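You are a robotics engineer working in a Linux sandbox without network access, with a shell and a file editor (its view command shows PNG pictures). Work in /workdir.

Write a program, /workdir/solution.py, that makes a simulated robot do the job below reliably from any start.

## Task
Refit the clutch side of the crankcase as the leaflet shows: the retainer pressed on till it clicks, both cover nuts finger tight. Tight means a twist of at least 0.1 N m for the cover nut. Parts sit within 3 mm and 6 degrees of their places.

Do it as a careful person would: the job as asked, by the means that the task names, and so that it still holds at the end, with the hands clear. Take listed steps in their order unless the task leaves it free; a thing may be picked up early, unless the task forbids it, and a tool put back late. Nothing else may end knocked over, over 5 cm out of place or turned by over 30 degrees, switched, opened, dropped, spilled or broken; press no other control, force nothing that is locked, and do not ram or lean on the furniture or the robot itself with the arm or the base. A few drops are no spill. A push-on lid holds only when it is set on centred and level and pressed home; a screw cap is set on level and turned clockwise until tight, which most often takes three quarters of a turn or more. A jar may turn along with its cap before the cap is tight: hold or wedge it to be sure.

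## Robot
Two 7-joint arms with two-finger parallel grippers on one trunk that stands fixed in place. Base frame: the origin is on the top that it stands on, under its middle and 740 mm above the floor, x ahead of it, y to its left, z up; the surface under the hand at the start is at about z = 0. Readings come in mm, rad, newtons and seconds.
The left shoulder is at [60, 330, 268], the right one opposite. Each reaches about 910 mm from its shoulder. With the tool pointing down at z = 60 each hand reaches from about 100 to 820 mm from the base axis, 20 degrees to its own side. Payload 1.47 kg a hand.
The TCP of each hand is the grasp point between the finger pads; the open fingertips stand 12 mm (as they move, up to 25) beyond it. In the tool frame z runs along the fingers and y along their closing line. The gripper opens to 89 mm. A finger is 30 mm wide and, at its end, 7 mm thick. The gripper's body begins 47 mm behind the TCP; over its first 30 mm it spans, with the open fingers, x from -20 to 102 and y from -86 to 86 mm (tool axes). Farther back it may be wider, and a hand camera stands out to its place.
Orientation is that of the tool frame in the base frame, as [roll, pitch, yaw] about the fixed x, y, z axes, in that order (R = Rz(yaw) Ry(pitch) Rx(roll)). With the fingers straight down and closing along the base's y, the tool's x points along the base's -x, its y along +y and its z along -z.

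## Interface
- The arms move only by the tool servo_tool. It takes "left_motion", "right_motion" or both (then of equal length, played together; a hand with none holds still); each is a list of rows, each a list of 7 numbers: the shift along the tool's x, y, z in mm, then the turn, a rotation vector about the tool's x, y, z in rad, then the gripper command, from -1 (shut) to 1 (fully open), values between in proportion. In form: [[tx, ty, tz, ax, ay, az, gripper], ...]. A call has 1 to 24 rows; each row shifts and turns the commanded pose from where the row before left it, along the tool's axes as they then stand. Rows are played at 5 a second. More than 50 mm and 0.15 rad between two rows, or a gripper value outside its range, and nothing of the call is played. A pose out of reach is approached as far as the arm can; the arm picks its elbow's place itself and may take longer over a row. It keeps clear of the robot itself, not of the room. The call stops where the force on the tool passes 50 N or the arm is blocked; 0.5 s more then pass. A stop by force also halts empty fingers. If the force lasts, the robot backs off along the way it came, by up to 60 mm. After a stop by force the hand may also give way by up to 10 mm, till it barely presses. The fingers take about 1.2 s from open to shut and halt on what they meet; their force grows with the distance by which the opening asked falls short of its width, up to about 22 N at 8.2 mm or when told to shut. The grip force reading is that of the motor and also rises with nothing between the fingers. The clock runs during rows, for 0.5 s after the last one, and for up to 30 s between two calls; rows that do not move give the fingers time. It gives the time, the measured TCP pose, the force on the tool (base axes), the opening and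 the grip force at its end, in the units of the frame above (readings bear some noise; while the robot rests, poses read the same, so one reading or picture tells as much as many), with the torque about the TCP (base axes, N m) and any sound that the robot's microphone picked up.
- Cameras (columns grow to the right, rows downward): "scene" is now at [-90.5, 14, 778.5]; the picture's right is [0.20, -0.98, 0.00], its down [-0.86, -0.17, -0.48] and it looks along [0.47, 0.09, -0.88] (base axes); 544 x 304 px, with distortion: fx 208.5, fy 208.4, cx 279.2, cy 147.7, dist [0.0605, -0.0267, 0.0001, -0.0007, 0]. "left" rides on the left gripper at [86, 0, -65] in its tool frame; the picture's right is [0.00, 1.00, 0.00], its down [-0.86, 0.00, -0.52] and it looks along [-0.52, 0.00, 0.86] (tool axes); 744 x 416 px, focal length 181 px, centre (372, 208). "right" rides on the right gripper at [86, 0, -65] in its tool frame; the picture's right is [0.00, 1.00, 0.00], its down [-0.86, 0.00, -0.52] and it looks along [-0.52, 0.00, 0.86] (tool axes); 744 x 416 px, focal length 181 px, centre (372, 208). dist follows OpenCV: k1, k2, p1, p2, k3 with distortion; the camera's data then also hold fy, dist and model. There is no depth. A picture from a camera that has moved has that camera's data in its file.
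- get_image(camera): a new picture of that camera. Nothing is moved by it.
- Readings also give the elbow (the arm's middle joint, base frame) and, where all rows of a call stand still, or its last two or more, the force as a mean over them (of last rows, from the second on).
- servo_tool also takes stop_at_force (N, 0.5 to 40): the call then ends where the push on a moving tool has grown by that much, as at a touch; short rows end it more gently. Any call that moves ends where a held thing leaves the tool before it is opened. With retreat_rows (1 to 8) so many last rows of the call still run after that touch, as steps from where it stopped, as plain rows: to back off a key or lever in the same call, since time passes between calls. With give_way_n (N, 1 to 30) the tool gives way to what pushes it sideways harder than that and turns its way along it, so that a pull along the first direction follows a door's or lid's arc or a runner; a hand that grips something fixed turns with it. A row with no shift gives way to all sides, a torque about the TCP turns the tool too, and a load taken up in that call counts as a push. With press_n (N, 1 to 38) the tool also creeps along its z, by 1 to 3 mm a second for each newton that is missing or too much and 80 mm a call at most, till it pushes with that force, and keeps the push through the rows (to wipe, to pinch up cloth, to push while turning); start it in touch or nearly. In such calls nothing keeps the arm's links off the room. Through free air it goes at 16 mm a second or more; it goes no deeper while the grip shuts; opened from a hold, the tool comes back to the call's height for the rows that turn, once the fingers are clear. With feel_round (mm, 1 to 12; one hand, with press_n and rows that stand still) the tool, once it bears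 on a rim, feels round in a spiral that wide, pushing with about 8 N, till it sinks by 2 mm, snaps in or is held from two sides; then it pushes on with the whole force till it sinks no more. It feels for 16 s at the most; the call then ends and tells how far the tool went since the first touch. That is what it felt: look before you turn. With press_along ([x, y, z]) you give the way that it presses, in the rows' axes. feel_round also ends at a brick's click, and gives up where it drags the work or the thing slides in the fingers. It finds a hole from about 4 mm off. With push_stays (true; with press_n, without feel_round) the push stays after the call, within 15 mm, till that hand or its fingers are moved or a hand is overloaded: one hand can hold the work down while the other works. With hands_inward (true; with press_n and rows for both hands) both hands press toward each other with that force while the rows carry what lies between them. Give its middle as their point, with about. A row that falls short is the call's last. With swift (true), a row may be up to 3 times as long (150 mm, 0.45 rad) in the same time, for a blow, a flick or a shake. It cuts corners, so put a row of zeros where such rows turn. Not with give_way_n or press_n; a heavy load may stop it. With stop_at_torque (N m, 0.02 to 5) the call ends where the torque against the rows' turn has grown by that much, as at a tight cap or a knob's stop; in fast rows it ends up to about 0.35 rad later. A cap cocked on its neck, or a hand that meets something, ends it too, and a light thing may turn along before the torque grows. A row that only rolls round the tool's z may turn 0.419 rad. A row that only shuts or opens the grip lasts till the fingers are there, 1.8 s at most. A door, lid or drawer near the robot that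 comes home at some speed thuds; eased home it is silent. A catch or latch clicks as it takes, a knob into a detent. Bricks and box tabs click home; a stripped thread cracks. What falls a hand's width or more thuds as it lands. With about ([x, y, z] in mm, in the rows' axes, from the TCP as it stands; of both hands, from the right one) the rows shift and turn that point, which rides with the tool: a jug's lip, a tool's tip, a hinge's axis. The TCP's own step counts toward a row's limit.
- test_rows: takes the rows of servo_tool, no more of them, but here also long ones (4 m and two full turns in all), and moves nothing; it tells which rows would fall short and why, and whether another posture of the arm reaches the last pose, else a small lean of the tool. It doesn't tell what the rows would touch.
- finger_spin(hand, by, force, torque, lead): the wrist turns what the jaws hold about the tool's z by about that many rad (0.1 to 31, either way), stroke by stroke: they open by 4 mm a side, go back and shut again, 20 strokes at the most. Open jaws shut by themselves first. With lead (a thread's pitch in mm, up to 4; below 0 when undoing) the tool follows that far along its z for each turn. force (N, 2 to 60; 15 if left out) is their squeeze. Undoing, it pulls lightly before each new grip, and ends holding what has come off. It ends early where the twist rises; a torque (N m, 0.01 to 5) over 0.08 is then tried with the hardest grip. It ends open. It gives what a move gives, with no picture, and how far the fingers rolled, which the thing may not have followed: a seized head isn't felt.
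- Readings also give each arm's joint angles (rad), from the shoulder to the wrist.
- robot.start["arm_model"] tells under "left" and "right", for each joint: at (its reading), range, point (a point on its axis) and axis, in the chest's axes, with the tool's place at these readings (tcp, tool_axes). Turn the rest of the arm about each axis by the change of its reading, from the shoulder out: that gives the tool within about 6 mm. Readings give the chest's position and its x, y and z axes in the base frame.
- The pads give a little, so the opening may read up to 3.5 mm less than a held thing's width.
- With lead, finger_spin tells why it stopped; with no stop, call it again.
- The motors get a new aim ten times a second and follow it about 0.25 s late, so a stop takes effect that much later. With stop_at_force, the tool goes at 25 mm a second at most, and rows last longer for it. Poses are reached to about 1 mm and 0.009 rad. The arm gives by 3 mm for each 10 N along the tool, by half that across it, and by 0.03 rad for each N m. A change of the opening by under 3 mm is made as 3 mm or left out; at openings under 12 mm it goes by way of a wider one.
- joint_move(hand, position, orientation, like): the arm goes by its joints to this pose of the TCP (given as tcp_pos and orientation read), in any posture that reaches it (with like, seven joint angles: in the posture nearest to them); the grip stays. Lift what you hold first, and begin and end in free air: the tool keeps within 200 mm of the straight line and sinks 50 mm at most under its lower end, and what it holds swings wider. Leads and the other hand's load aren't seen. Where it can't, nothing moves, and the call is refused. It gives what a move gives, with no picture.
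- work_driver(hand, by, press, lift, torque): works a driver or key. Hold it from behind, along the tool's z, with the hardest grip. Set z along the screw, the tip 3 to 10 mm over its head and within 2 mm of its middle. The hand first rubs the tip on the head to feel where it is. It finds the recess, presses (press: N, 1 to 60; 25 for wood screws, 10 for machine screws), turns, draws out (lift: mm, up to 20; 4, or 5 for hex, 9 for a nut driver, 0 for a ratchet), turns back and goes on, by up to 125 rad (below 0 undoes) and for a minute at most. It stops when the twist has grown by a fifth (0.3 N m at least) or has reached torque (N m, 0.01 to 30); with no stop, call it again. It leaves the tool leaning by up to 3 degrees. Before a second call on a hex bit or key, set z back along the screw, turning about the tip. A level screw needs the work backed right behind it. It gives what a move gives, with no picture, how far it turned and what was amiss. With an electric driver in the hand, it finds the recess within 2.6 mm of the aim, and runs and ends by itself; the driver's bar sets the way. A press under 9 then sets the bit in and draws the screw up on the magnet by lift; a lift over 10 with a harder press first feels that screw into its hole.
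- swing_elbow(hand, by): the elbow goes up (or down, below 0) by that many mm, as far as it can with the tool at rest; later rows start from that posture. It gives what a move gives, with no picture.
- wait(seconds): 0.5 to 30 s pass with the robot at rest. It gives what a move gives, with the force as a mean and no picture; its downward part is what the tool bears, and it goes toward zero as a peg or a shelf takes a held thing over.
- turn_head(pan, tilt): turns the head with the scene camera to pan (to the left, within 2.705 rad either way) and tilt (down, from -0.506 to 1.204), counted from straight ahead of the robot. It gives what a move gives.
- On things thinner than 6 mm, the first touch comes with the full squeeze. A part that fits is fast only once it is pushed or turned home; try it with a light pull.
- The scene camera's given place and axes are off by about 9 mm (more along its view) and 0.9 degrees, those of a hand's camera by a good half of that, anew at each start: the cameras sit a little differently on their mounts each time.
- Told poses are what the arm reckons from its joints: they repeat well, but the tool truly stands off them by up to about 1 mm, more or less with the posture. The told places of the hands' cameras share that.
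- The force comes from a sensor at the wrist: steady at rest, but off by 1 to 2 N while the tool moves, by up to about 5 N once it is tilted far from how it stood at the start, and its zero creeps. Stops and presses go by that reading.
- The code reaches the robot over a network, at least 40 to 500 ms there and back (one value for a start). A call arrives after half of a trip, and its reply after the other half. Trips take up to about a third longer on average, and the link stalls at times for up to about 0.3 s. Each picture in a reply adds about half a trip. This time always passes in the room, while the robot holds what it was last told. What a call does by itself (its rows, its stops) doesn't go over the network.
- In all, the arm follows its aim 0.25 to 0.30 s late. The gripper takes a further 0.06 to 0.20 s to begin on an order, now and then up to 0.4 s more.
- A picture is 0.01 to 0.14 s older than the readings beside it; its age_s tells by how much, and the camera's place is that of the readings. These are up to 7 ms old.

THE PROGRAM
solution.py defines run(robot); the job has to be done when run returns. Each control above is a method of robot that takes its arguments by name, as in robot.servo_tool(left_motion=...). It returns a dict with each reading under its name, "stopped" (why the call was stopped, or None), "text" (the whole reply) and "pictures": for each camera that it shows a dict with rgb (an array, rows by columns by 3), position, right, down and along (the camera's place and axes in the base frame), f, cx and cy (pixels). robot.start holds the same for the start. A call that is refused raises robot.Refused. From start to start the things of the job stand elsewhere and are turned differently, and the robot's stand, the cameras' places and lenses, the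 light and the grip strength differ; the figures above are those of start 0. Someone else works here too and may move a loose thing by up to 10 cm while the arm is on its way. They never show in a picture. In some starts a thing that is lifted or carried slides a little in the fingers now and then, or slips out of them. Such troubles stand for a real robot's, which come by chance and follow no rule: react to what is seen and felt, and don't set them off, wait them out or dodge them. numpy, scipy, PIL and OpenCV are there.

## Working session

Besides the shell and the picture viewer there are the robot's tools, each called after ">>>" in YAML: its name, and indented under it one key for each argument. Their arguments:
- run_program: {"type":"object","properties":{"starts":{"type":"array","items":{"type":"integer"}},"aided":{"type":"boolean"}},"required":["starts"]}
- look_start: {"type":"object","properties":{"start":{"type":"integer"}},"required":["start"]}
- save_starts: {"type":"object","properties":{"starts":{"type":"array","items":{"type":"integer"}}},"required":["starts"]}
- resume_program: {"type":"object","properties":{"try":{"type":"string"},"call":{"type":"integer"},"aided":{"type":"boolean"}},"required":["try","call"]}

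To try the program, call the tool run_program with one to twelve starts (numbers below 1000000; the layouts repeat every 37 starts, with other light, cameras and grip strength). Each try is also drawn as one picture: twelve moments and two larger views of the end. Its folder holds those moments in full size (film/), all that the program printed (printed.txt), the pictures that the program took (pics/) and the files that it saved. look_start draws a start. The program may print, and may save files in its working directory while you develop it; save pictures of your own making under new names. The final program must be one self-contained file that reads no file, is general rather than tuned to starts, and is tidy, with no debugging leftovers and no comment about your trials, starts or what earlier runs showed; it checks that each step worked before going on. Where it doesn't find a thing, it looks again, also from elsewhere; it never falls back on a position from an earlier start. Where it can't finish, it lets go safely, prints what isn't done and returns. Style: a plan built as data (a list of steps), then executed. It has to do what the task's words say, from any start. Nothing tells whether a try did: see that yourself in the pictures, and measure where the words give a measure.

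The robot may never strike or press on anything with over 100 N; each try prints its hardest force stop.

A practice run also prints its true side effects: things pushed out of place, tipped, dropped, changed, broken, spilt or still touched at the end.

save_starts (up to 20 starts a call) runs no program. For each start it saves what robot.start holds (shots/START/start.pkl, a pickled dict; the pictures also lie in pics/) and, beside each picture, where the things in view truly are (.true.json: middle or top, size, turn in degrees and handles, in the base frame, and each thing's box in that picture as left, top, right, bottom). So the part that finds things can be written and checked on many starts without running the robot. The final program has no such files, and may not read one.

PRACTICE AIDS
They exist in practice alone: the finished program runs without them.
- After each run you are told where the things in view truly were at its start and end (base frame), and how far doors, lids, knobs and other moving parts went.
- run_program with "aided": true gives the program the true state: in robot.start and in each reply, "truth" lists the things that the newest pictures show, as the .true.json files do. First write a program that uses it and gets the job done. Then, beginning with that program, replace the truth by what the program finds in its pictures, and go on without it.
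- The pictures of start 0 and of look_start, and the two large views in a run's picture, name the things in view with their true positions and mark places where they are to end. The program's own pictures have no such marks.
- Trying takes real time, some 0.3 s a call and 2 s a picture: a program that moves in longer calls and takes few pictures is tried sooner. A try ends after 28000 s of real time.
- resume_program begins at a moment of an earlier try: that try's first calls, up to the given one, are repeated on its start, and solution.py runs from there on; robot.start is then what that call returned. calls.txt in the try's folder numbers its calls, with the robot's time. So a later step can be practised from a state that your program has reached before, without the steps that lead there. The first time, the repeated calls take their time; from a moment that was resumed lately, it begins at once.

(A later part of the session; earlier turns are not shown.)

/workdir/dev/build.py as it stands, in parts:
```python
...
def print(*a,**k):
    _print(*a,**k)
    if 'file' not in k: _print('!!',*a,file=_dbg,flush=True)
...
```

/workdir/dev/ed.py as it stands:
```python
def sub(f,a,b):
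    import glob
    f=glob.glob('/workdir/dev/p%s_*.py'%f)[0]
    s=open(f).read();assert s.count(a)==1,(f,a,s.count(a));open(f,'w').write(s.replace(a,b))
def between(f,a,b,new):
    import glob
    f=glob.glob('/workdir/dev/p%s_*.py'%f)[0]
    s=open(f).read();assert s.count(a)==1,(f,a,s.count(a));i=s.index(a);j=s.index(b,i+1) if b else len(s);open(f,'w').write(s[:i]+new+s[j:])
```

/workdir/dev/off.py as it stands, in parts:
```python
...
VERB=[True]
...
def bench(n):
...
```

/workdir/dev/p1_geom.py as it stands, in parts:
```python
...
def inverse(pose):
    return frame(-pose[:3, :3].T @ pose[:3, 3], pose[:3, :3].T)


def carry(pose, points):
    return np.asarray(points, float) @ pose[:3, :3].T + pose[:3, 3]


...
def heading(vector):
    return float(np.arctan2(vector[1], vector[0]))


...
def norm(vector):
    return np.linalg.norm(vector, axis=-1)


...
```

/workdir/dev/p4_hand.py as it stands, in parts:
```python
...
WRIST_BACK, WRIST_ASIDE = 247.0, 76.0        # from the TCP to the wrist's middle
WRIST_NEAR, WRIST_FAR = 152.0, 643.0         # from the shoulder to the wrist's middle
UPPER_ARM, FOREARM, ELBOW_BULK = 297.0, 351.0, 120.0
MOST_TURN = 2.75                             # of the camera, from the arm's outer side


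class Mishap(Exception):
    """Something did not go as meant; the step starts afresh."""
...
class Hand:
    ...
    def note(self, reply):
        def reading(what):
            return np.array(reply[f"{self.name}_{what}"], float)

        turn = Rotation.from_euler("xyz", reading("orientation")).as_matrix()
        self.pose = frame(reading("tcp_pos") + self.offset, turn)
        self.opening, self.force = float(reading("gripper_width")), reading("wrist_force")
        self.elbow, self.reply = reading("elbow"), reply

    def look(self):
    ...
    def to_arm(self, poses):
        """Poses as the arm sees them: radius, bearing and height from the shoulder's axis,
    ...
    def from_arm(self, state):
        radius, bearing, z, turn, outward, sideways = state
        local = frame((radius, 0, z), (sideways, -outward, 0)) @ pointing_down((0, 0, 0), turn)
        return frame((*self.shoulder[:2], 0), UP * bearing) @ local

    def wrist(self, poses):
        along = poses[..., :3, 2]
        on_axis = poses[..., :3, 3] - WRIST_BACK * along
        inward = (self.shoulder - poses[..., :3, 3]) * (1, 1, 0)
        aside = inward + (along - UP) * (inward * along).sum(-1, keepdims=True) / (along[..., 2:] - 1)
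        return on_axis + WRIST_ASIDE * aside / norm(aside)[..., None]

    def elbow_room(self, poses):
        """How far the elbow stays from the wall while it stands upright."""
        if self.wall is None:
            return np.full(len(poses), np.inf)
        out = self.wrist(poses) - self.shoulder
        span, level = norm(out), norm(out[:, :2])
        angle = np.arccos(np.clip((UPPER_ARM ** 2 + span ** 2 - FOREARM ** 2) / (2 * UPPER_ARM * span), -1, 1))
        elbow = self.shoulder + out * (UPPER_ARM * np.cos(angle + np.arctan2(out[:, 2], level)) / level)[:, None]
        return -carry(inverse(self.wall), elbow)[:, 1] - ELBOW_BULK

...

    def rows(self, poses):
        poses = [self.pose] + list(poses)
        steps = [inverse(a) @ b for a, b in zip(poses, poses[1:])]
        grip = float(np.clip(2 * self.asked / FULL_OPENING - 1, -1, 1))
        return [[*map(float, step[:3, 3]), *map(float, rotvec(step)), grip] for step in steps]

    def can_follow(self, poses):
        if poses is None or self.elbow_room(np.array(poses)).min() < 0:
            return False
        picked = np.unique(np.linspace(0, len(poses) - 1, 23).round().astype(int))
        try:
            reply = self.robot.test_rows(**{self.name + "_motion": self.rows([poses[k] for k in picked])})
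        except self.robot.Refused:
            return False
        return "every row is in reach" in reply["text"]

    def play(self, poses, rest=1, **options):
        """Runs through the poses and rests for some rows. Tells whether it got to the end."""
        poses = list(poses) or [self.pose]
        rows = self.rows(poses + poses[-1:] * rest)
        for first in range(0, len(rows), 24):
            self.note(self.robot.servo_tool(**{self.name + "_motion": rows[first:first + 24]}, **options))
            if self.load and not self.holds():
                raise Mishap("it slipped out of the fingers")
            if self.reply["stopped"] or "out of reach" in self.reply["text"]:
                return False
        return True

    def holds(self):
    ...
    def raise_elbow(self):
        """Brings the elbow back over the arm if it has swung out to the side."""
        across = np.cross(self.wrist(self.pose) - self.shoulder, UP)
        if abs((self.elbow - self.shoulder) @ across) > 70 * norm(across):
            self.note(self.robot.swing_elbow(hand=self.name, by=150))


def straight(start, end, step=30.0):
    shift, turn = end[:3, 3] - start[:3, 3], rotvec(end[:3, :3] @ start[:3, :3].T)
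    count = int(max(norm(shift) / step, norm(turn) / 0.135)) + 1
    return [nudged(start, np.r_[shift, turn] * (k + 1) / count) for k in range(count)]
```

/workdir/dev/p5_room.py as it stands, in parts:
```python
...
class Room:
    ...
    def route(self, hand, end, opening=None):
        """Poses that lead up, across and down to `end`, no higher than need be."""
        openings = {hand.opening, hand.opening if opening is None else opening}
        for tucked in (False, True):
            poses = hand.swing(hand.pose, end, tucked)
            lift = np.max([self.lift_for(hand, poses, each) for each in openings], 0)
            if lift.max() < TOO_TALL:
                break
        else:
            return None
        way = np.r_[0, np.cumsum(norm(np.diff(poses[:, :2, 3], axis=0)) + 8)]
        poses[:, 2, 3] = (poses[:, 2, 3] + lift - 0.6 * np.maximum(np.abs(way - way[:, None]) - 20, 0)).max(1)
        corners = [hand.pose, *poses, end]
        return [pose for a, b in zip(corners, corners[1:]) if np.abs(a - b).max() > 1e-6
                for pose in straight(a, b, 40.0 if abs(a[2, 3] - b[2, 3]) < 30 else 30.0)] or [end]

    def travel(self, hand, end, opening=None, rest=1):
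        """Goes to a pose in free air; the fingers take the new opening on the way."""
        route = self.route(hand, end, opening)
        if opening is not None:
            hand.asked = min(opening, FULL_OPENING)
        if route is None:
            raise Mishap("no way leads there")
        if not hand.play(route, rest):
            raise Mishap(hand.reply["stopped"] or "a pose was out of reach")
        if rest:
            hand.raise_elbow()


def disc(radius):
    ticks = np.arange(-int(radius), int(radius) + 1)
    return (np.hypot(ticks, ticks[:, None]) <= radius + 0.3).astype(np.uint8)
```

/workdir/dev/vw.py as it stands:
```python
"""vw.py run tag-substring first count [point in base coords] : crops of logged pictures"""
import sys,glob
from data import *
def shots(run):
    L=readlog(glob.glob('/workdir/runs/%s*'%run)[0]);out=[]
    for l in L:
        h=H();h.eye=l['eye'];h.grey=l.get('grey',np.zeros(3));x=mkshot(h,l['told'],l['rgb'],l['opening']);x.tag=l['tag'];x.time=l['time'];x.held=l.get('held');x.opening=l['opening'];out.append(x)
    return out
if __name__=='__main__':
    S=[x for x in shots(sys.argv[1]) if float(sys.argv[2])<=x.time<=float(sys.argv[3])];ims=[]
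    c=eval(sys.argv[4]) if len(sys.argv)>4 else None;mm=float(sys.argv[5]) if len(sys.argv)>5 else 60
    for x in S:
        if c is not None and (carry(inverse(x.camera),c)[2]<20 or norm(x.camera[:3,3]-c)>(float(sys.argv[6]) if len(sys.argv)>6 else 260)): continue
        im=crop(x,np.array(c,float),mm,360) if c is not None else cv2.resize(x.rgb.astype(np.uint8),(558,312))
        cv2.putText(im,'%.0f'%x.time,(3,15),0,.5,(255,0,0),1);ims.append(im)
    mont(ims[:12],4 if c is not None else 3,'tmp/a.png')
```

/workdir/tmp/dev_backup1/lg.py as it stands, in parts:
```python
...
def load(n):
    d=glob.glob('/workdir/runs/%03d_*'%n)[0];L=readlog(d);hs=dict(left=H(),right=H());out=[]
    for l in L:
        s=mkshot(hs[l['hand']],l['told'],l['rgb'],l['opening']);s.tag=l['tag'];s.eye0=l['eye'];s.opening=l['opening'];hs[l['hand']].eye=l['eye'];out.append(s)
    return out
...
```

```bash
cd /workdir; python - <<'E'
import pickle,numpy as np
s=pickle.load(open('shots/0/start.pkl','rb'))
np.set_printoptions(precision=3,suppress=True,linewidth=200)
for h in ('left','right'):
    m=s['arm_model'][h]
    for k,v in m.items(): print(h,k,np.array(v).tolist())
E
cat runs/020_start71/debug.txt | cut -c1-220 | head -80
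```

```text
left at [-1.11055, -0.26023, -0.11711, 1.92108, -0.03002, 1.47637, 1.91934]
left range [[-3.05433, 3.05433], [-2.02458, 2.05949], [-3.05433, 3.05433], [-0.05236, 3.15905], [-3.05433, 3.05433], [-1.65806, 3.10669], [-3.05433, 3.05433]]
left point [[60.0, 330.0, 0.0], [60.0, 330.0, 0.0], [26.5, 262.4, 283.2], [43.4, 310.3, 296.6], [160.5, 638.2, 342.3], [160.5, 638.2, 342.3], [186.7, 709.8, 245.6]]
left axis [[0.0, 0.0, -1.0], [-0.8959, 0.4442, 0.0], [0.1143, 0.2305, -0.9663], [-0.9399, 0.34, -0.0301], [-0.3413, -0.9355, 0.0916], [-0.9394, 0.3427, -0.0002], [-0.0011, -0.0025, 1.0]]
left slides [False, False, False, False, False, False, False]
left tcp [186.9, 710.2, 95.8]
left tool_axes [[-1.0, 0.0013, -0.0011], [0.0013, 1.0, 0.0025], [0.0011, 0.0025, -1.0]]
right at [0.71908, 0.04276, 0.10367, 1.54846, -0.00436, 1.55107, -2.31884]
right range [[-3.05433, 3.05433], [-2.02458, 2.05949], [-3.05433, 3.05433], [-0.05236, 3.15905], [-3.05433, 3.05433], [-1.65806, 3.10669], [-3.05433, 3.05433]]
right point [[60.0, -330.0, 0.0], [60.0, -330.0, 0.0], [69.4, -321.8, 292.8], [105.1, -283.3, 290.5], [339.3, -31.4, 361.2], [339.3, -31.4, 361.2], [391.0, 24.3, 264.1]]
right axis [[0.0, 0.0, 1.0], [-0.6587, 0.7524, 0.0], [0.0321, 0.0281, 0.9991], [-0.733, 0.6802, 0.0044], [0.68, 0.7329, -0.02], [-0.7331, 0.6801, 0.0], [-0.0002, -0.0003, -1.0]]
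right slides [False, False, False, False, False, False, False]
right tcp [390.9, 24.3, 114.3]
right tool_axes [[-1.0, -0.0001, 0.0002], [-0.0001, 1.0, -0.0003], [-0.0002, -0.0003, -1.0]]
cal [np.float64(0.6588535596439385), np.float64(0.7248298124782796), np.float64(0.6789334695246)]
seen cover on the studs [401.4 216.6   1.1] tilt 0.9 yaw -159.4
seen side plate on the studs [ 263.6 -104.4   21.4] tilt 2.1 yaw 7.5
seen clutch drum on the bearing [-196.8   53.2    7.2] tilt 13.3 yaw 134.7
seen rim sprocket on the splines [-265.1  136.6    0. ] tilt 0.0 yaw 102.0
seen retainer pressed on [ 14.6 -71.6   7.5] tilt 125.8 yaw -90.6
seen needle bearing on the shaft [-115.9    6.3    0.5] tilt 0.0 yaw 91.4
seen first cover nut tight [  78.5 -190.2    0.4] tilt 0.0 yaw 126.3
seen second cover nut tight [ -34.3 -277.1   14.2] tilt 44.3 yaw 87.1
STEP needle bearing on the shaft 66
  inspect needle bearing 0.61 0.61 [-116.1    6.6   -0.1] tilt 0.0 yaw 111.6
  inspect needle bearing 0.62 0.56 [-116.2    6.6   -0. ] tilt 0.0 yaw 105.3
  grip cost 7.50 lean -0.15 tool [-119.1    8.3   29.1] tilt 171.4 yaw 150.3 held [ 1.05 -0.   29.31] open 22.3 direct False
  again [-0.03  0.12  0.  ] 0.5
  shut 16.0 [-0.08 -0.19  0.01] [ 0.1 -0.3  0.3]
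  again [-0.64 -0.53  0.  ] 0.5
  held [ 0.21 -0.18 29.52]
  set down [-116.3  131.2    0.3] tilt 0.4 yaw 104.8 stopped in row 12 (left hand): the force on the tool changed by as much as was asked; the commanded pose now lies on the row's line, as far along as the tool got
  inspect needle bearing 0.67 0.67 [-116.6  131.5   -0.4] tilt 0.0 yaw 101.8
  inspect needle bearing 0.71 0.68 [-116.5  131.3   -0.6] tilt 0.0 yaw 102.9
  grip cost 4.74 lean 0.00 tool [-116.5  131.3   26.8] tilt 180.0 yaw 57.9 held [ 0.    0.   27.39] open 29.3 direct False
  again [-0.09  0.13  0.  ] 0.55
  shut 16.0 [-0.08 -0.1   0.23] [ 0.1 -0.4  0.3]
  again [-0.37  0.27  0.  ] 0.58
  held [-0.6   0.14 27.88]
  set down [-144.5  132.8   -0.7] tilt 0.4 yaw -165.5 stopped in row 13 (left hand): the force on the tool changed by as much as was asked; the commanded pose now lies on the row's line, as far along as the tool got
  inspect needle bearing 0.69 0.69 [-145.8  132.9    1.2] tilt 0.0 yaw 89.9
  inspect needle bearing 0.74 0.72 [-145.5  132.8    0.1] tilt 0.0 yaw 87.3
  grip cost 4.76 lean 0.00 tool [-145.5  132.8   27.5] tilt 180.0 yaw 162.3 held [ 0.    0.   27.39] open 29.3 direct False
  again [-0.2  -0.03  0.  ] 0.58
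  shut 15.0 [ 0.45 -0.77 -0.28] [ 0.  -0.2  0.6]
  again [0.05 0.32 0.  ] 0.45
  held [ 1.07 -0.12 27.01]
  set down [-144.2  132.7    0.2] tilt 0.1 yaw 74.8 stopped in row 12 (left hand): the force on the tool changed by as much as was asked; the commanded pose now lies on the row's line, as far along as the tool got
  inspect needle bearing 0.58 0.58 [-144.9  133.    -0.2] tilt 0.0 yaw 90.3
  inspect needle bearing 0.67 0.68 [-144.7  132.8   -0.4] tilt 0.0 yaw 104.4
  grip cost 4.77 lean 0.00 tool [-144.7  132.8   27. ] tilt 180.0 yaw 164.4 held [ 0.    0.   27.39] open 29.3 direct False
  again [ 0.28 -0.59  0.  ] 0.53
  shut 16.0 [-0.57 -0.04 -0.79] [-0.2 -0.4  0.5]
  again [-0.28 -0.43  0.  ] 0.54
  held [-0.27  0.1  26.27]
  set down [-144.   132.    -0.6] tilt 0.5 yaw 89.6 stopped in row 12 (left hand): the force on the tool changed by as much as was asked; the commanded pose now lies on the row's line, as far along as the tool got
  inspect needle bearing 0.69 0.69 [-144.8  132.3   -1.5] tilt 0.0 yaw 68.5
  inspect needle bearing 0.75 0.72 [-145.   132.4   -0.2] tilt 0.0 yaw 84.7
  grip cost 4.75 lean 0.00 tool [-145.   132.4   27.2] tilt 180.0 yaw 159.7 held [ 0.    0.   27.39] open 29.3 direct False
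  again [0.13 0.3  0.  ] 0.55
  shut 16.0 [0.19 0.33 0.66] [-0.3 -0.5  0.5]
  again [-0.06 -0.81  0.  ] 0.48
  held [-1.17  0.   28.3 ]
  set down [-143.5  132.8   -0.1] tilt 0.1 yaw 74.7 stopped in row 12 (left hand): the force on the tool changed by as much as was asked; the commanded pose now lies on the row's line, as far along as the tool got
  inspect needle bearing 0.69 0.69 [-143.8  132.7    0.4] tilt 0.0 yaw 97.6
  inspect needle bearing 0.72 0.69 [-143.7  132.7   -0.2] tilt 0.0 yaw 94.5
  grip cost 4.79 lean 0.00 tool [-143.7  132.7   27.2] tilt 180.0 yaw 169.5 held [ 0.    0.   27.39] open 29.3 direct False
  again [ 0.11 -0.05  0.  ] 0.56
  shut 15.0 [-0.01  0.47  0.56] [-0.1 -0.5  0.6]
  again [ 0.05 -0.36  0.  ] 0.45
  held [-0.56 -0.06 27.79]
  set down [-143.9  132.1   -0.4] tilt 0.1 yaw 74.9 stopped in row 13 (left hand): the force on the tool changed by as much as was asked; the commanded pose now lies on the row's line, as far along as the tool got
!! needle bearing on the shaft: it could not be gripped squarely
STEP needle bearing on the shaft 293
  inspect needle bearing 0.69 0.69 [-145.   132.5    1. ] tilt 0.0 yaw 88.5
  inspect needle bearing 0.73 0.7 [-144.7  132.4   -0.1] tilt 0.0 yaw 84.7
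  grip cost 4.75 lean 0.00 tool [-144.7  132.4   27.3] tilt 180.0 yaw 159.7 held [ 0.    0.   27.39] open 29.3 direct False
  again [ 0.03 -0.43  0.  ] 0.54
  shut 15.6 [-0.15 -0.02  0.19] [-0.2 -0.9  0.5]
  again [-0.22 -0.03  0.  ] 0.5
  held [-0.19  0.12 27.61]
  set down [-144.   132.5    0. ] tilt 0.3 yaw 74.5 stopped in row 13 (left hand): the force on the tool changed by as much as was asked; the commanded pose now lies on the row's line, as far along as the tool got
  inspect needle bearing 0.65 0.65 [-144.1  132.5    0.4] tilt 0.0 yaw 95.6
  inspect needle bearing 0.72 0.71 [-144.   132.5   -0.1] tilt 0.0 yaw 91.1
  grip cost 4.78 lean 0.00 tool [-144.   132.5   27.3] tilt 180.0 yaw 166.1 held [ 0.    0.   27.39] open 29.3 direct False
  again [0.04 0.05 0.  ] 0.58
  shut 16.0 [-0.24 -0.15  0.54] [-0.1 -0.9  0.7]
  again [-0.06 -0.44  0.  ] 0.52
  held [-0.31  0.05 27.83]
  set down [-144.5  132.2   -0.4] tilt 0.1 yaw 74.7 stopped in row 13 (left hand): the force on the tool changed by as much as was asked; the commanded pose now lies on the row's line, as far along as the tool got
  inspect needle bearing 0.69 0.69 [-144.8  132.5   -0. ] tilt 0.0 yaw 98.1
  inspect needle bearing 0.74 0.72 [-144.7  132.2   -0.1] tilt 0.0 yaw 102.1
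  grip cost 4.76 lean 0.00 tool [-144.7  132.2   27.3] tilt 180.0 yaw 162.1 held [ 0.    0.   27.39] open 29.3 direct False
  again [0.21 0.02 0.  ] 0.55
```

```bash
cd /workdir/dev; cp -r /workdir/dev /workdir/tmp/dev_backup2; grep -n "nut" ../runs/020_start47/debug.txt | cut -c1-200 | head -30; grep -A12 "STEP second" ../runs/020_start47/debug.txt | cut -c1-220 | head -30; cat t_g.py; grep -B3 -A30 "STEP side" ../runs/020_start63/debug.txt | cut -c1-200 | head -50
```

```text
8:seen first cover nut tight [ 138.1 -118.8    0.2] tilt 0.0 yaw -178.0
9:seen second cover nut tight [630.5 215.    3.9] tilt 18.0 yaw 175.3
81:STEP first cover nut tight 400
82:  inspect cover nut 0.45 0.45 [ 138.1 -118.9   -0.4] tilt 0.0 yaw -180.0
83:  inspect cover nut 0.51 0.5 [ 138.1 -118.7   -0.1] tilt 0.0 yaw 177.9
90:  inspect cover nut 0.53 0.53 [106.6 133.    0.7] tilt 0.0 yaw -170.4
91:  inspect cover nut 0.58 0.56 [106.9 132.8  -0.5] tilt 0.0 yaw 135.0
103:STEP second cover nut tight 636
104:  inspect cover nut 0.0 0.0 [641.9 212.    6. ] tilt 0.0 yaw 165.1
105:  inspect cover nut 0.02 0.02 [ 136.2 -119.5   12.3] tilt 0.0 yaw 136.1
106:  inspect cover nut 0.06 0.06 [264.4   7.8  21.4] tilt 0.0 yaw 177.9
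107:  inspect cover nut 0.21 0.25 [634.2 203.3  16.7] tilt 25.2 yaw 173.3
108:  inspect cover nut 0.05 0.09 [335.9   0.5  21.5] tilt 82.2 yaw 100.5
109:  inspect cover nut 0.68 0.68 [ 450.8 -204.1    3.6] tilt 0.1 yaw 158.4
110:  inspect cover nut 0.56 0.43 [ 450.1 -204.2    0.1] tilt 0.0 yaw 158.1
116:!! second cover nut tight: the seat is out of reach with this grip
118:STEP second cover nut tight 786
119:  inspect cover nut 0.65 0.65 [ 585.4 -204.1    2.9] tilt 0.0 yaw 162.1
120:  inspect cover nut 0.67 0.59 [ 584.6 -204.2   -0.4] tilt 0.0 yaw 166.0
126:!! second cover nut tight: the seat is out of reach with this grip
128:STEP second cover nut tight 823
129:  inspect cover nut 0.63 0.63 [ 584.9 -204.     3.2] tilt 0.0 yaw -141.5
130:  inspect cover nut 0.67 0.62 [ 584.1 -204.    -0.4] tilt 0.0 yaw -139.8
136:!! second cover nut tight: the seat is out of reach with this grip
138:STEP second cover nut tight 860
139:  inspect cover nut 0.69 0.69 [ 585.2 -203.6    3.4] tilt 0.0 yaw -137.6
140:  inspect cover nut 0.67 0.6 [ 584.3 -203.5   -0.3] tilt 0.0 yaw -138.8
146:!! second cover nut tight: the seat is out of reach with this grip
148:STEP second cover nut tight 897
149:  inspect cover nut 0.67 0.67 [ 585.5 -203.9    3.5] tilt 0.0 yaw 173.1
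STEP second cover nut tight 636
  inspect cover nut 0.0 0.0 [641.9 212.    6. ] tilt 0.0 yaw 165.1
  inspect cover nut 0.02 0.02 [ 136.2 -119.5   12.3] tilt 0.0 yaw 136.1
  inspect cover nut 0.06 0.06 [264.4   7.8  21.4] tilt 0.0 yaw 177.9
  inspect cover nut 0.21 0.25 [634.2 203.3  16.7] tilt 25.2 yaw 173.3
  inspect cover nut 0.05 0.09 [335.9   0.5  21.5] tilt 82.2 yaw 100.5
  inspect cover nut 0.68 0.68 [ 450.8 -204.1    3.6] tilt 0.1 yaw 158.4
  inspect cover nut 0.56 0.43 [ 450.1 -204.2    0.1] tilt 0.0 yaw 158.1
  grip cost 2.41 lean 0.00 tool [ 455.  -203.5   28.1] tilt 180.0 yaw 8.1 held [-5.   -0.   27.96] open 27.0 direct True
  again [ 0.29 -0.12  0.  ] 0.6
  shut 13.1 [ 0.21  0.28 -0.1 ] [0.  0.2 0.2]
  again [0.59 0.3  0.  ] 0.38
  held [-5.58  0.   28.33]
--
STEP second cover nut tight 786
  inspect cover nut 0.65 0.65 [ 585.4 -204.1    2.9] tilt 0.0 yaw 162.1
  inspect cover nut 0.67 0.59 [ 584.6 -204.2   -0.4] tilt 0.0 yaw 166.0
  grip cost 0.59 lean 0.00 tool [ 584.6 -204.2   27.6] tilt 180.0 yaw 16.0 held [ 0.    0.   27.96] open 27.0 direct True
  again [ 0.48 -0.05  0.  ] 0.6
  shut 13.1 [-0.38 -0.37  0.38] [0.  0.3 0.1]
  again [0.12 0.17 0.  ] 0.44
  held [-1.15 -0.11 28.35]
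!! second cover nut tight: the seat is out of reach with this grip
  set down [ 584.  -204.    -0.4] tilt 0.1 yaw 165.8 stopped in row 12 (left hand): the force on the tool changed by as much as was asked; the commanded pose now lies on the row's line, as far along as the tool got
STEP second cover nut tight 823
  inspect cover nut 0.63 0.63 [ 584.9 -204.     3.2] tilt 0.0 yaw -141.5
  inspect cover nut 0.67 0.62 [ 584.1 -204.    -0.4] tilt 0.0 yaw -139.8
  grip cost 0.59 lean 0.00 tool [ 584.1 -204.    27.6] tilt 180.0 yaw 10.2 held [ 0.    0.   27.96] open 27.0 direct True
  again [ 0.39 -0.19  0.  ] 0.62
  shut 13.1 [ 0.11 -0.06  0.42] [0.1 0.4 0.2]
from off import *
b,f,m=bench(3);step=PLAN[0];pose=b.loose[step];b.lay(step,None);print(b.say(pose))
grips,leans,widths,spares,costs=grips_on(step.part,pose);tools=pose@grips
print(len(grips),np.isfinite(b.hand.strain(tools)).sum(),np.unique(leans.round(2)))
print(np.percentile(b.room.headroom(b.hand,tools,30),[0,50,90,100]),np.percentile(b.hand.elbow_room(tools),[0,50,100]),np.percentile(b.hand.to_arm(tools)[:,3],[0,50,100]))
f.choose_grip(step,pose,True)
  lowered [-0.4 -0.8 82.3] tilt 0.3 yaw -120.1 False
  press 16 {} [-0.1 -1.1 80.7] tilt 0.3 yaw -120.1 None ['heard: snap']
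  check [ 0.3 -0.5 81. ] tilt 0.0 yaw -0.0 0.5 proud -0.8 0.0
STEP side plate on the studs 361
  inspect side plate 0.85 0.85 [ 268.  -182.    22.1] tilt 0.6 yaw 33.1
  inspect side plate 0.82 0.81 [ 268.2 -182.    21.7] tilt 1.7 yaw 33.0
  grip cost 0.25 lean 0.00 tool [ 268.7 -182.4   43.4] tilt 178.3 yaw -147.0 held [ 0.    0.   21.79] open 64.5 direct True
  again [0.43 0.47 0.  ] 0.82
  shut 0.0 [1.8  1.7  5.93] [-0.1 -0.6  0.3]
!! side plate on the studs: the fingers missed it
STEP side plate on the studs 390
  inspect side plate 0.11 0.15 [ 280.1 -184.4   28.5] tilt 2.3 yaw -142.4
  inspect side plate 0.4 0.4 [ 246.2 -151.     8.7] tilt 0.3 yaw 38.0
  inspect side plate 0.26 0.16 [ 246.1 -151.     9.5] tilt 1.1 yaw 37.7
  inspect side plate 0.56 0.56 [-36.9 233.2   9.5] tilt 0.0 yaw -8.7
  inspect side plate 0.24 0.21 [-43.1 241.    3.4] tilt 0.1 yaw -8.8
  inspect side plate 0.12 0.16 [ 268.  -194.1   23.9] tilt 4.9 yaw -143.0
  inspect side plate 0.01 0.01 [-366.8   13.9   12.1] tilt 0.0 yaw 7.1
  inspect side plate 0.33 0.37 [ 245.4 -150.5    6.6] tilt 0.7 yaw 38.3
  inspect side plate 0.37 0.49 [ 245.4 -150.2   13.2] tilt 1.0 yaw 37.9
  inspect side plate 0.0 0.0 [-137.2  328.5    0. ] tilt 0.0 yaw -134.5
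  inspect side plate 0.12 0.12 [-71.4  26.5  14.2] tilt 0.2 yaw -95.2
  inspect side plate 0.4 0.44 [ 246.4 -150.9    8.6] tilt 0.6 yaw 38.2
  inspect side plate 0.31 0.18 [ 246.3 -150.9    9. ] tilt 0.3 yaw 38.2
  inspect side plate 0.1 0.16 [151.7  28.4   3.8] tilt 0.0 yaw -90.1
  inspect side plate -1.8 0.0 [104.8  -9.    7.9] tilt 0.0 yaw 100.1
  inspect side plate 0.0 0.0 [-135.7  325.6    0. ] tilt 0.0 yaw -134.5
!! side plate on the studs: the side plate is nowhere to be seen
STEP side plate on the studs 550
  inspect side plate 0.33 0.33 [ 245.3 -150.2    6.1] tilt 0.3 yaw 38.2
  inspect side plate 0.38 0.54 [ 245.8 -150.5   11.6] tilt 4.2 yaw 36.0
  inspect side plate 0.21 0.25 [153.9  24.   19.1] tilt 3.6 yaw -87.5
  inspect side plate 0.31 0.35 [ 245.4 -150.6    6.8] tilt 0.7 yaw 38.1
  inspect side plate 0.39 0.52 [ 245.5 -150.4   12.7] tilt 2.0 yaw 37.5
  inspect side plate 0.0 0.0 [-137.2  327.6    0. ] tilt 0.0 yaw -134.5
  inspect side plate 0.1 0.1 [-66.6  17.7   7.6] tilt 0.1 yaw 95.2
  inspect side plate 0.4 0.44 [ 246.1 -150.7    8.3] tilt 0.8 yaw 38.2
  inspect side plate 0.28 0.19 [ 246.1 -150.7    8.7] tilt 0.6 yaw 38.2
  inspect side plate 0.07 0.07 [151.   25.    7.3] tilt 0.4 yaw -95.8
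  inspect side plate 0.34 0.38 [-1.5 32.8 63.8] tilt 1.6 yaw 175.1
  inspect side plate 0.36 0.41 [ 5.4 30.1 50.9] tilt 1.5 yaw 174.8
  inspect side plate 0.08 0.12 [106.4 -10.   71.3] tilt 0.8 yaw 90.5
!! side plate on the studs: the side plate is nowhere to be seen
END 694 mem 362 cpu 127
!! Not done: side plate on the studs; cover on the studs; first cover nut tight; second cover nut tight
```

```bash
cd /workdir/dev; tail -42 ../runs/020_start71/debug.txt | cut -c1-200 | head -24; python - <<'E'
from off import *
VERB[0]=False
for n in range(37):
    try: b,f,m=bench(n)
    except Exception as e: print(n,'ERR',repr(e));continue
    h=b.hand
    print(n,h.name,'case',b.case[:2,3].round(0),'yaw %.0f'%np.degrees(heading(b.case[:,0])),'r %.0f'%norm((b.case[:3,3]-h.shoulder)[:2]),'r110 %.0f'%norm((carry(b.case,(110,0,0))-h.shoulder)[:2]),'leaf',(inverse(b.case)@m['leaf'])[:2,3].round(0),' '.join('%s%.0f'%(s.part.name.split()[-1][:2],norm((p[:3,3]-h.shoulder)[:2])) for s,p in b.loose.items()))
E
```

```text
  inspect needle bearing 0.69 0.69 [-144.8  132.5   -0. ] tilt 0.0 yaw 98.1
  inspect needle bearing 0.74 0.72 [-144.7  132.2   -0.1] tilt 0.0 yaw 102.1
  grip cost 4.76 lean 0.00 tool [-144.7  132.2   27.3] tilt 180.0 yaw 162.1 held [ 0.    0.   27.39] open 29.3 direct False
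  again [0.21 0.02 0.  ] 0.55
  shut 15.0 [ 0.19 -0.64  0.19] [-0.1 -1.   0.5]
  again [-0.52 -1.06  0.  ] 0.48
  held [-0.82 -0.1  27.34]
  set down [-143.   132.6   -0.5] tilt 0.2 yaw 89.7 stopped in row 13 (left hand): the force on the tool changed by as much as was asked; the commanded pose now lies on the row's line, as far along as
  inspect needle bearing 0.64 0.64 [-143.6  132.3   -0.8] tilt 0.0 yaw 79.7
  inspect needle bearing 0.7 0.7 [-143.7  132.5   -0.4] tilt 0.0 yaw 94.6
  grip cost 4.79 lean 0.00 tool [-143.7  132.5   27. ] tilt 180.0 yaw 169.6 held [ 0.    0.   27.39] open 29.3 direct False
  again [ 0.26 -0.52  0.  ] 0.55
  shut 16.0 [ 0.28 -0.38  0.97] [-0.2 -1.   0.6]
  again [-0.13 -0.31  0.  ] 0.52
  held [-0.18  0.05 28.39]
!! needle bearing on the shaft: it slipped out of the fingers
STEP needle bearing on the shaft 415
  inspect needle bearing 0.4 0.47 [-142.1  126.8    4.4] tilt 89.1 yaw 26.4
  inspect needle bearing 0.41 0.48 [-142.   128.1    7.6] tilt 88.0 yaw 32.1
!! needle bearing on the shaft: no grip on it is in reach
STEP needle bearing on the shaft 426
  inspect needle bearing 0.46 0.5 [-143.2  127.5    5.8] tilt 90.5 yaw 23.1
  inspect needle bearing 0.48 0.45 [-142.7  128.     8.8] tilt 89.9 yaw 25.0
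!! needle bearing on the shaft: no grip on it is in reach
0 left case [394. 320.] yaw -135 r 335 r110 272 leaf [-81. 240.] nu430 pl216 co387 be150 nu229 dr230 sp471 re586
1 left case [536. 460.] yaw -135 r 493 r110 402 leaf [ 20. 265.] co491 pl238 nu475 nu369 be509 re647 dr785 sp718
2 left case [430. 355.] yaw -135 r 371 r110 296 leaf [ 77. 236.] co348 pl202 nu378 nu146 be369 re268 sp324 dr672
3 left case [254. 405.] yaw -90 r 208 r110 197 leaf [-76. 228.] co496 pl258 nu194 nu395 sp392 re418 dr489 be429
4 left case [395. 319.] yaw -135 r 336 r110 272 leaf [-62. 210.] be545 sp277 re429 nu360 pl146 nu240 co415
5 left case [466. 390.] yaw -135 r 411 r110 329 leaf [147. 228.] sp671 re705 be652 dr505 nu412 nu264 pl216 co359
6 left case [465. 391.] yaw -134 r 409 r110 329 leaf [ 48. 163.] nu218 nu151 co373 pl143 be270 dr333 re517 sp638
7 left case [465. 390.] yaw -135 r 410 r110 328 leaf [ 15. 255.] co407 pl218 nu412 nu221 be364 sp442 re475 dr641
8 left case [394. 319.] yaw -135 r 334 r110 271 leaf [  0. 258.] dr625 sp532 be276 re486 pl190 nu175 co341 nu446
9 left case [500. 426.] yaw -135 r 451 r110 363 leaf [ -5. 240.] co370 pl236 nu129 sp299 nu518 dr541 be654 re751
10 left case [394. 321.] yaw -135 r 335 r110 271 leaf [-12. 231.] nu223 co428 pl251 nu155 re432 be353 dr528 sp689
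11 left case [536. 460.] yaw -135 r 493 r110 401 leaf [141. 243.] co393 nu135 nu287 pl271 dr583 be431 sp671 re614
12 left case [465. 391.] yaw -135 r 410 r110 328 leaf [-61. 170.] co481 pl162 nu394 nu177 sp395 dr480 be675 re719
13 left case [465. 390.] yaw -135 r 409 r110 328 leaf [-41. 238.] co277 pl135 re358 nu458 nu296 dr550 sp430 be690
14 left case [465. 389.] yaw -136 r 409 r110 327 leaf [ -0. 221.] nu219 co461 pl184 nu374 re290 dr406 be652 sp719
15 left case [394. 320.] yaw -136 r 335 r110 270 leaf [101. 240.] co463 pl163 nu169 nu435 re254 be521 sp474 dr451
16 left case [464. 390.] yaw -135 r 409 r110 327 leaf [-39. 244.] co409 nu367 pl184 re368 nu455 dr313 be584 sp697
17 left case [466. 389.] yaw -135 r 410 r110 328 leaf [-31. 253.] co320 pl126 nu286 nu479 be610 dr509 re617 sp701
18 left case [537. 459.] yaw -136 r 494 r110 401 leaf [-64. 228.] co473 pl265 nu237 nu310 sp681 be747 re688 dr812
19 left case [536. 460.] yaw -135 r 493 r110 401 leaf [177. 239.] dr731 sp578 re398 be346 nu288 nu200 pl259 co373
20 left case [254. 305.] yaw -90 r 195 r110 236 leaf [-46. 210.] co580 pl178 nu394 nu349 dr332 sp198 be306 re450
21 left case [536. 461.] yaw -135 r 494 r110 402 leaf [ 24. 201.] nu294 co404 pl229 nu384 re389 sp535 dr634 be691
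22 left case [537. 462.] yaw -135 r 495 r110 403 leaf [-21. 238.] nu233 co364 nu173 pl278 be507 re560 dr506 sp657
23 left case [536. 460.] yaw -134 r 493 r110 402 leaf [ 95. 220.] nu256 co364 pl267 nu504 be512 sp634 re715 dr785
24 left case [536. 463.] yaw -135 r 494 r110 402 leaf [ 66. 232.] co429 pl225 nu480 nu499 dr626 sp587 re635
25 left case [466. 391.] yaw -135 r 411 r110 329 leaf [-43. 221.] pl253 nu154 nu184 be293 dr519 sp369 re572
26 right case [ 532. -465.] yaw 135 r 491 r110 398 leaf [ 43. 212.] nu151 pl453 nu346 be440 sp632 re751 dr850
27 left case [466. 389.] yaw -135 r 410 r110 328 leaf [ 71. 234.] co386 pl161 nu281 nu425 re337 be515 dr580 sp504
28 left case [464. 392.] yaw -135 r 409 r110 328 leaf [-58. 198.] co442 pl158 nu404 re475 nu362 be578 sp504 dr598
29 left case [465. 390.] yaw -135 r 410 r110 328 leaf [ 68. 212.] nu178 nu101 co375 pl224 be298 sp477 re586
30 left case [465. 390.] yaw -135 r 410 r110 328 leaf [  5. 198.] nu255 pl160 nu442 dr505 be398 sp659 re694
31 left case [466. 390.] yaw -135 r 410 r110 329 leaf [-53. 212.] nu152 co378 pl148 nu422 dr417 sp503 be403 re618
32 left case [537. 461.] yaw -135 r 495 r110 403 leaf [-52. 171.] nu203 nu255 co368 pl265 be548 dr518 sp603 re642
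33 left case [465. 390.] yaw -134 r 409 r110 328 leaf [143. 235.] co348 pl237 nu151 nu273 re550 sp676 dr523 be668
34 left case [254. 305.] yaw -90 r 196 r110 237 leaf [-50. 230.] sp408 dr301 be220 re129 nu105 nu228 pl303 co593
35 left case [466. 389.] yaw -135 r 410 r110 328 leaf [ 81. 241.] co330 pl212 nu444 nu133 dr535 sp551 be789
36 left case [394. 319.] yaw -135 r 334 r110 271 leaf [ 28. 233.] nu163 co365 pl221 nu160 be264 sp408 re482 dr634
```

```bash
cd /workdir; ls runs/020_start63; awk '{print}' runs/020_start63/calls.txt | sed -n '1,3p'; grep -n " 3[78][0-9]\.[0-9]" runs/020_start63/calls.txt | cut -c1-260 | head -20; python dev/vw.py 020_start63 360 400 ; cat runs/020_start63/printed.txt | head
```

```text
calls.txt
debug.txt
film
film.png
log.stream
pics
printed.txt
solution.py
1 8.7 s servo_tool
2 11.1 s servo_tool
3 14.2 s servo_tool
202:202 370.4 s servo_tool
203:203 370.6 s get_image
204:204 372.2 s test_rows
205:205 377.5 s servo_tool
206:206 377.7 s get_image
207:207 379.6 s servo_tool
208:208 381.3 s servo_tool
209:209 383.4 s servo_tool
210:210 385.2 s servo_tool
211:211 386.3 s servo_tool
212:212 388.4 s servo_tool
side plate on the studs: the fingers missed it
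side plate on the studs: the side plate is nowhere to be seen
side plate on the studs: the side plate is nowhere to be seen
Not done: side plate on the studs; cover on the studs; first cover nut tight; second cover nut tight
```

View /workdir/tmp/a.png

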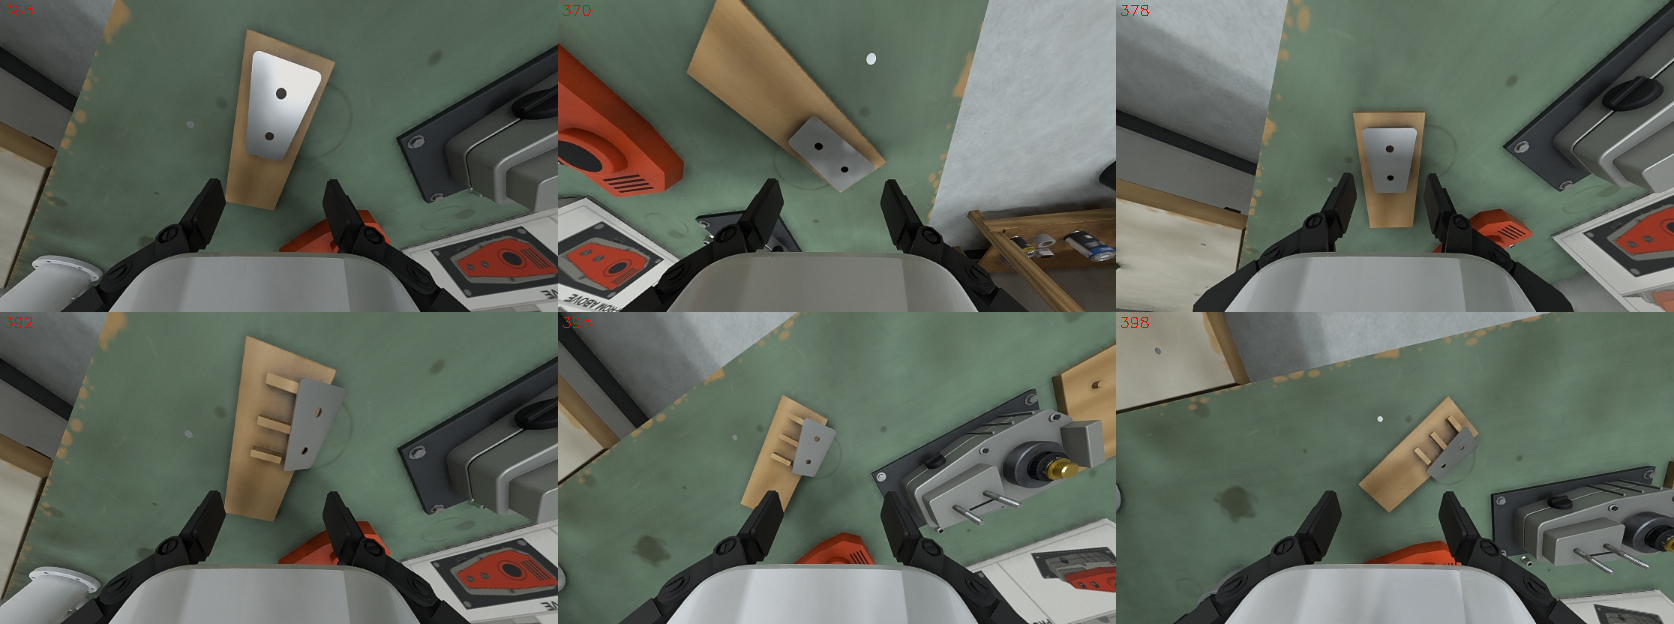

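```bash
cd /workdir/dev; cat > fix1.py <<'E'
from ed import *
sub(4,'WRIST_NEAR, WRIST_FAR = 152.0, 643.0 ','WRIST_NEAR, WRIST_FAR = 118.0, 643.0 ')
sub(4,'''UPPER_ARM, FOREARM, ELBOW_BULK = 297.0, 351.0, 120.0
MOST_TURN = 2.75                             # of the camera, from the arm's outer side
''','''UPPER_ARM, FOREARM, ELBOW_BULK = 297.0, 351.0, 120.0
FOREARM_DROOP = 0.222                        # of the forearm's axis, from the line elbow to wrist
MOST_TURN = 2.8                              # of the camera, from the arm's outer side
''')
between(4,'    def elbow_room(self, poses):','    def rows(self, poses):','''    def posture(self, poses):
        """With the elbow upright: its room from the wall, and the sine of the wrist's bend."""
        out = self.wrist(poses) - self.shoulder
        span, level = norm(out), norm(out[:, :2])
        rise = np.arctan2(out[:, 2], level) + np.arccos(
            np.clip((UPPER_ARM ** 2 + span ** 2 - FOREARM ** 2) / (2 * UPPER_ARM * span), -1, 1))
        ahead, forward = UPPER_ARM * np.cos(rise), out * (1, 1, 0) / level[:, None]
        slope = np.arctan2(out[:, 2] - UPPER_ARM * np.sin(rise), level - ahead) - FOREARM_DROOP
        bend = (poses[:, :3, 2] * forward).sum(1) * np.sin(slope) - poses[:, 2, 2] * np.cos(slope)
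        return -carry(inverse(self.wall), self.shoulder + forward * ahead[:, None])[:, 1] - ELBOW_BULK, bend

    def strain(self, poses):
        """About 0 for poses that the arm takes with ease, infinite for those out of reach."""
        span, turn = norm(self.wrist(poses) - self.shoulder), np.abs(self.to_arm(poses)[..., 3])
        room, bend = self.posture(poses)
        cost = (np.maximum(190 - span, 0) / 70 + np.maximum(138 - span, 0) / 20 + np.maximum(span - 610, 0) / 50
                + 0.5 * (turn / MOST_TURN) ** 2 + 4 * np.maximum(0.33 - bend, 0))
        fits = (span > WRIST_NEAR) & (span < WRIST_FAR) & (turn < MOST_TURN) & (room > 15) & (bend > 0.12)
        return np.where(fits, cost, np.inf)

    def swing(self, start, end, tuck=None, step=30.0):
        """Poses from one to the other round the shoulder, so the wrist never winds up.
        `tuck` gives a radius, and perhaps a turn of the camera, to keep on the way."""
        states = [self.to_arm(start), self.to_arm(end)]
        if tuck:
            states[1:1] = [np.array([tuck[0], state[1], max(state[2], 230), (*tuck, state[3])[1], 0, 0])
                           for state in states]
        poses = [start]
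        for a, b in zip(states, states[1:]):
            change = np.abs(b - a)
            length = norm(np.array([change[0], change[1] * max(a[0], b[0]), change[2]]))
            turn = abs(b[1] + b[3] - a[1] - a[3]) + norm(change[4:]) + change[1] * max(norm(a[4:]), norm(b[4:]))
            count = int(max(length / step, turn / 0.135)) + 1
            poses += [self.from_arm(a + (b - a) * (k + 1) / count) for k in range(count)]
        return np.array(poses)

''')
sub(4,'''        if poses is None or self.elbow_room(np.array(poses)).min() < 0:
            return False
''','''        if poses is None or np.min(self.posture(np.array(poses))) < 0:
            log("  no route" if poses is None else "  bad posture")  #dbg
            return False
''')
sub(4,'''        return "every row is in reach" in reply["text"]
''','''        if "every row is in reach" not in reply["text"]: log("  test_rows", self.to_arm(poses[-1]), self.joints, reply["text"][:200].replace("\\n", " "))  #dbg
        return "every row is in reach" in reply["text"]
''')
sub(4,'''        self.elbow, self.reply = reading("elbow"), reply
''','''        self.elbow, self.joints, self.reply = reading("elbow"), reading("joint angles"), reply
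''')
sub(4,'''            if self.reply["stopped"] or "out of reach" in self.reply["text"]:
                return False
        return True
''','''            if self.reply["stopped"] or "out of reach" in self.reply["text"]:
                return False
        return norm(self.pose[:3, 3] - poses[-1][:3, 3]) < 8 and np.abs(self.pose - poses[-1])[:3, :3].max() < 0.06
''')
sub(4,'''

def straight(''','''
    def wound_up(self):
        return abs(self.joints[2]) > 2.2 or abs(self.joints[4]) > 1.9 or self.joints[5] < -0.1

    def unwind(self, bearing):
        """Goes by the joints to a plain posture, high over the bench."""
        self.rise(max(380 - self.pose[2, 3], 0))
        pose = self.from_arm([400, bearing, 460, 0, 0, 0])
        like = [float(bearing if self.name == "right" else -bearing), -0.2, 0, 1.7, 0, 1.7, 0]
        self.note(self.robot.joint_move(hand=self.name, position=pose[:3, 3].tolist(), like=like,
                                        orientation=Rotation.from_matrix(pose[:3, :3]).as_euler("xyz").tolist()))
        log("  unwound", self.joints)  #dbg


def straight(''')
sub(5,'''        for tucked in (False, True):
            poses = hand.swing(hand.pose, end, tucked)
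''','''        turn = np.copysign(1.6, hand.to_arm(hand.pose)[3] + hand.to_arm(end)[3])
        for tuck in (None, (180,), (175, turn), (175, -turn)):
            poses = hand.swing(hand.pose, end, tuck)
''')
sub(5,'''            hand.raise_elbow()
''','''            hand.raise_elbow()
        if hand.wound_up():
            log("  wound", hand.joints, hand.to_arm(hand.pose))  #dbg
            raise Mishap("the arm is wound up")
''')
E
python fix1.py; grep -n "elbow_room\|tucked" p*.py; python - <<'E'
import glob,re
# joint 7 sign check from the start data
import pickle,numpy as np
s=pickle.load(open('/workdir/shots/0/start.pkl','rb'));print([k for k in s if 'joint' in k])
E
```

```text
['left_joint angles', 'right_joint angles']
```

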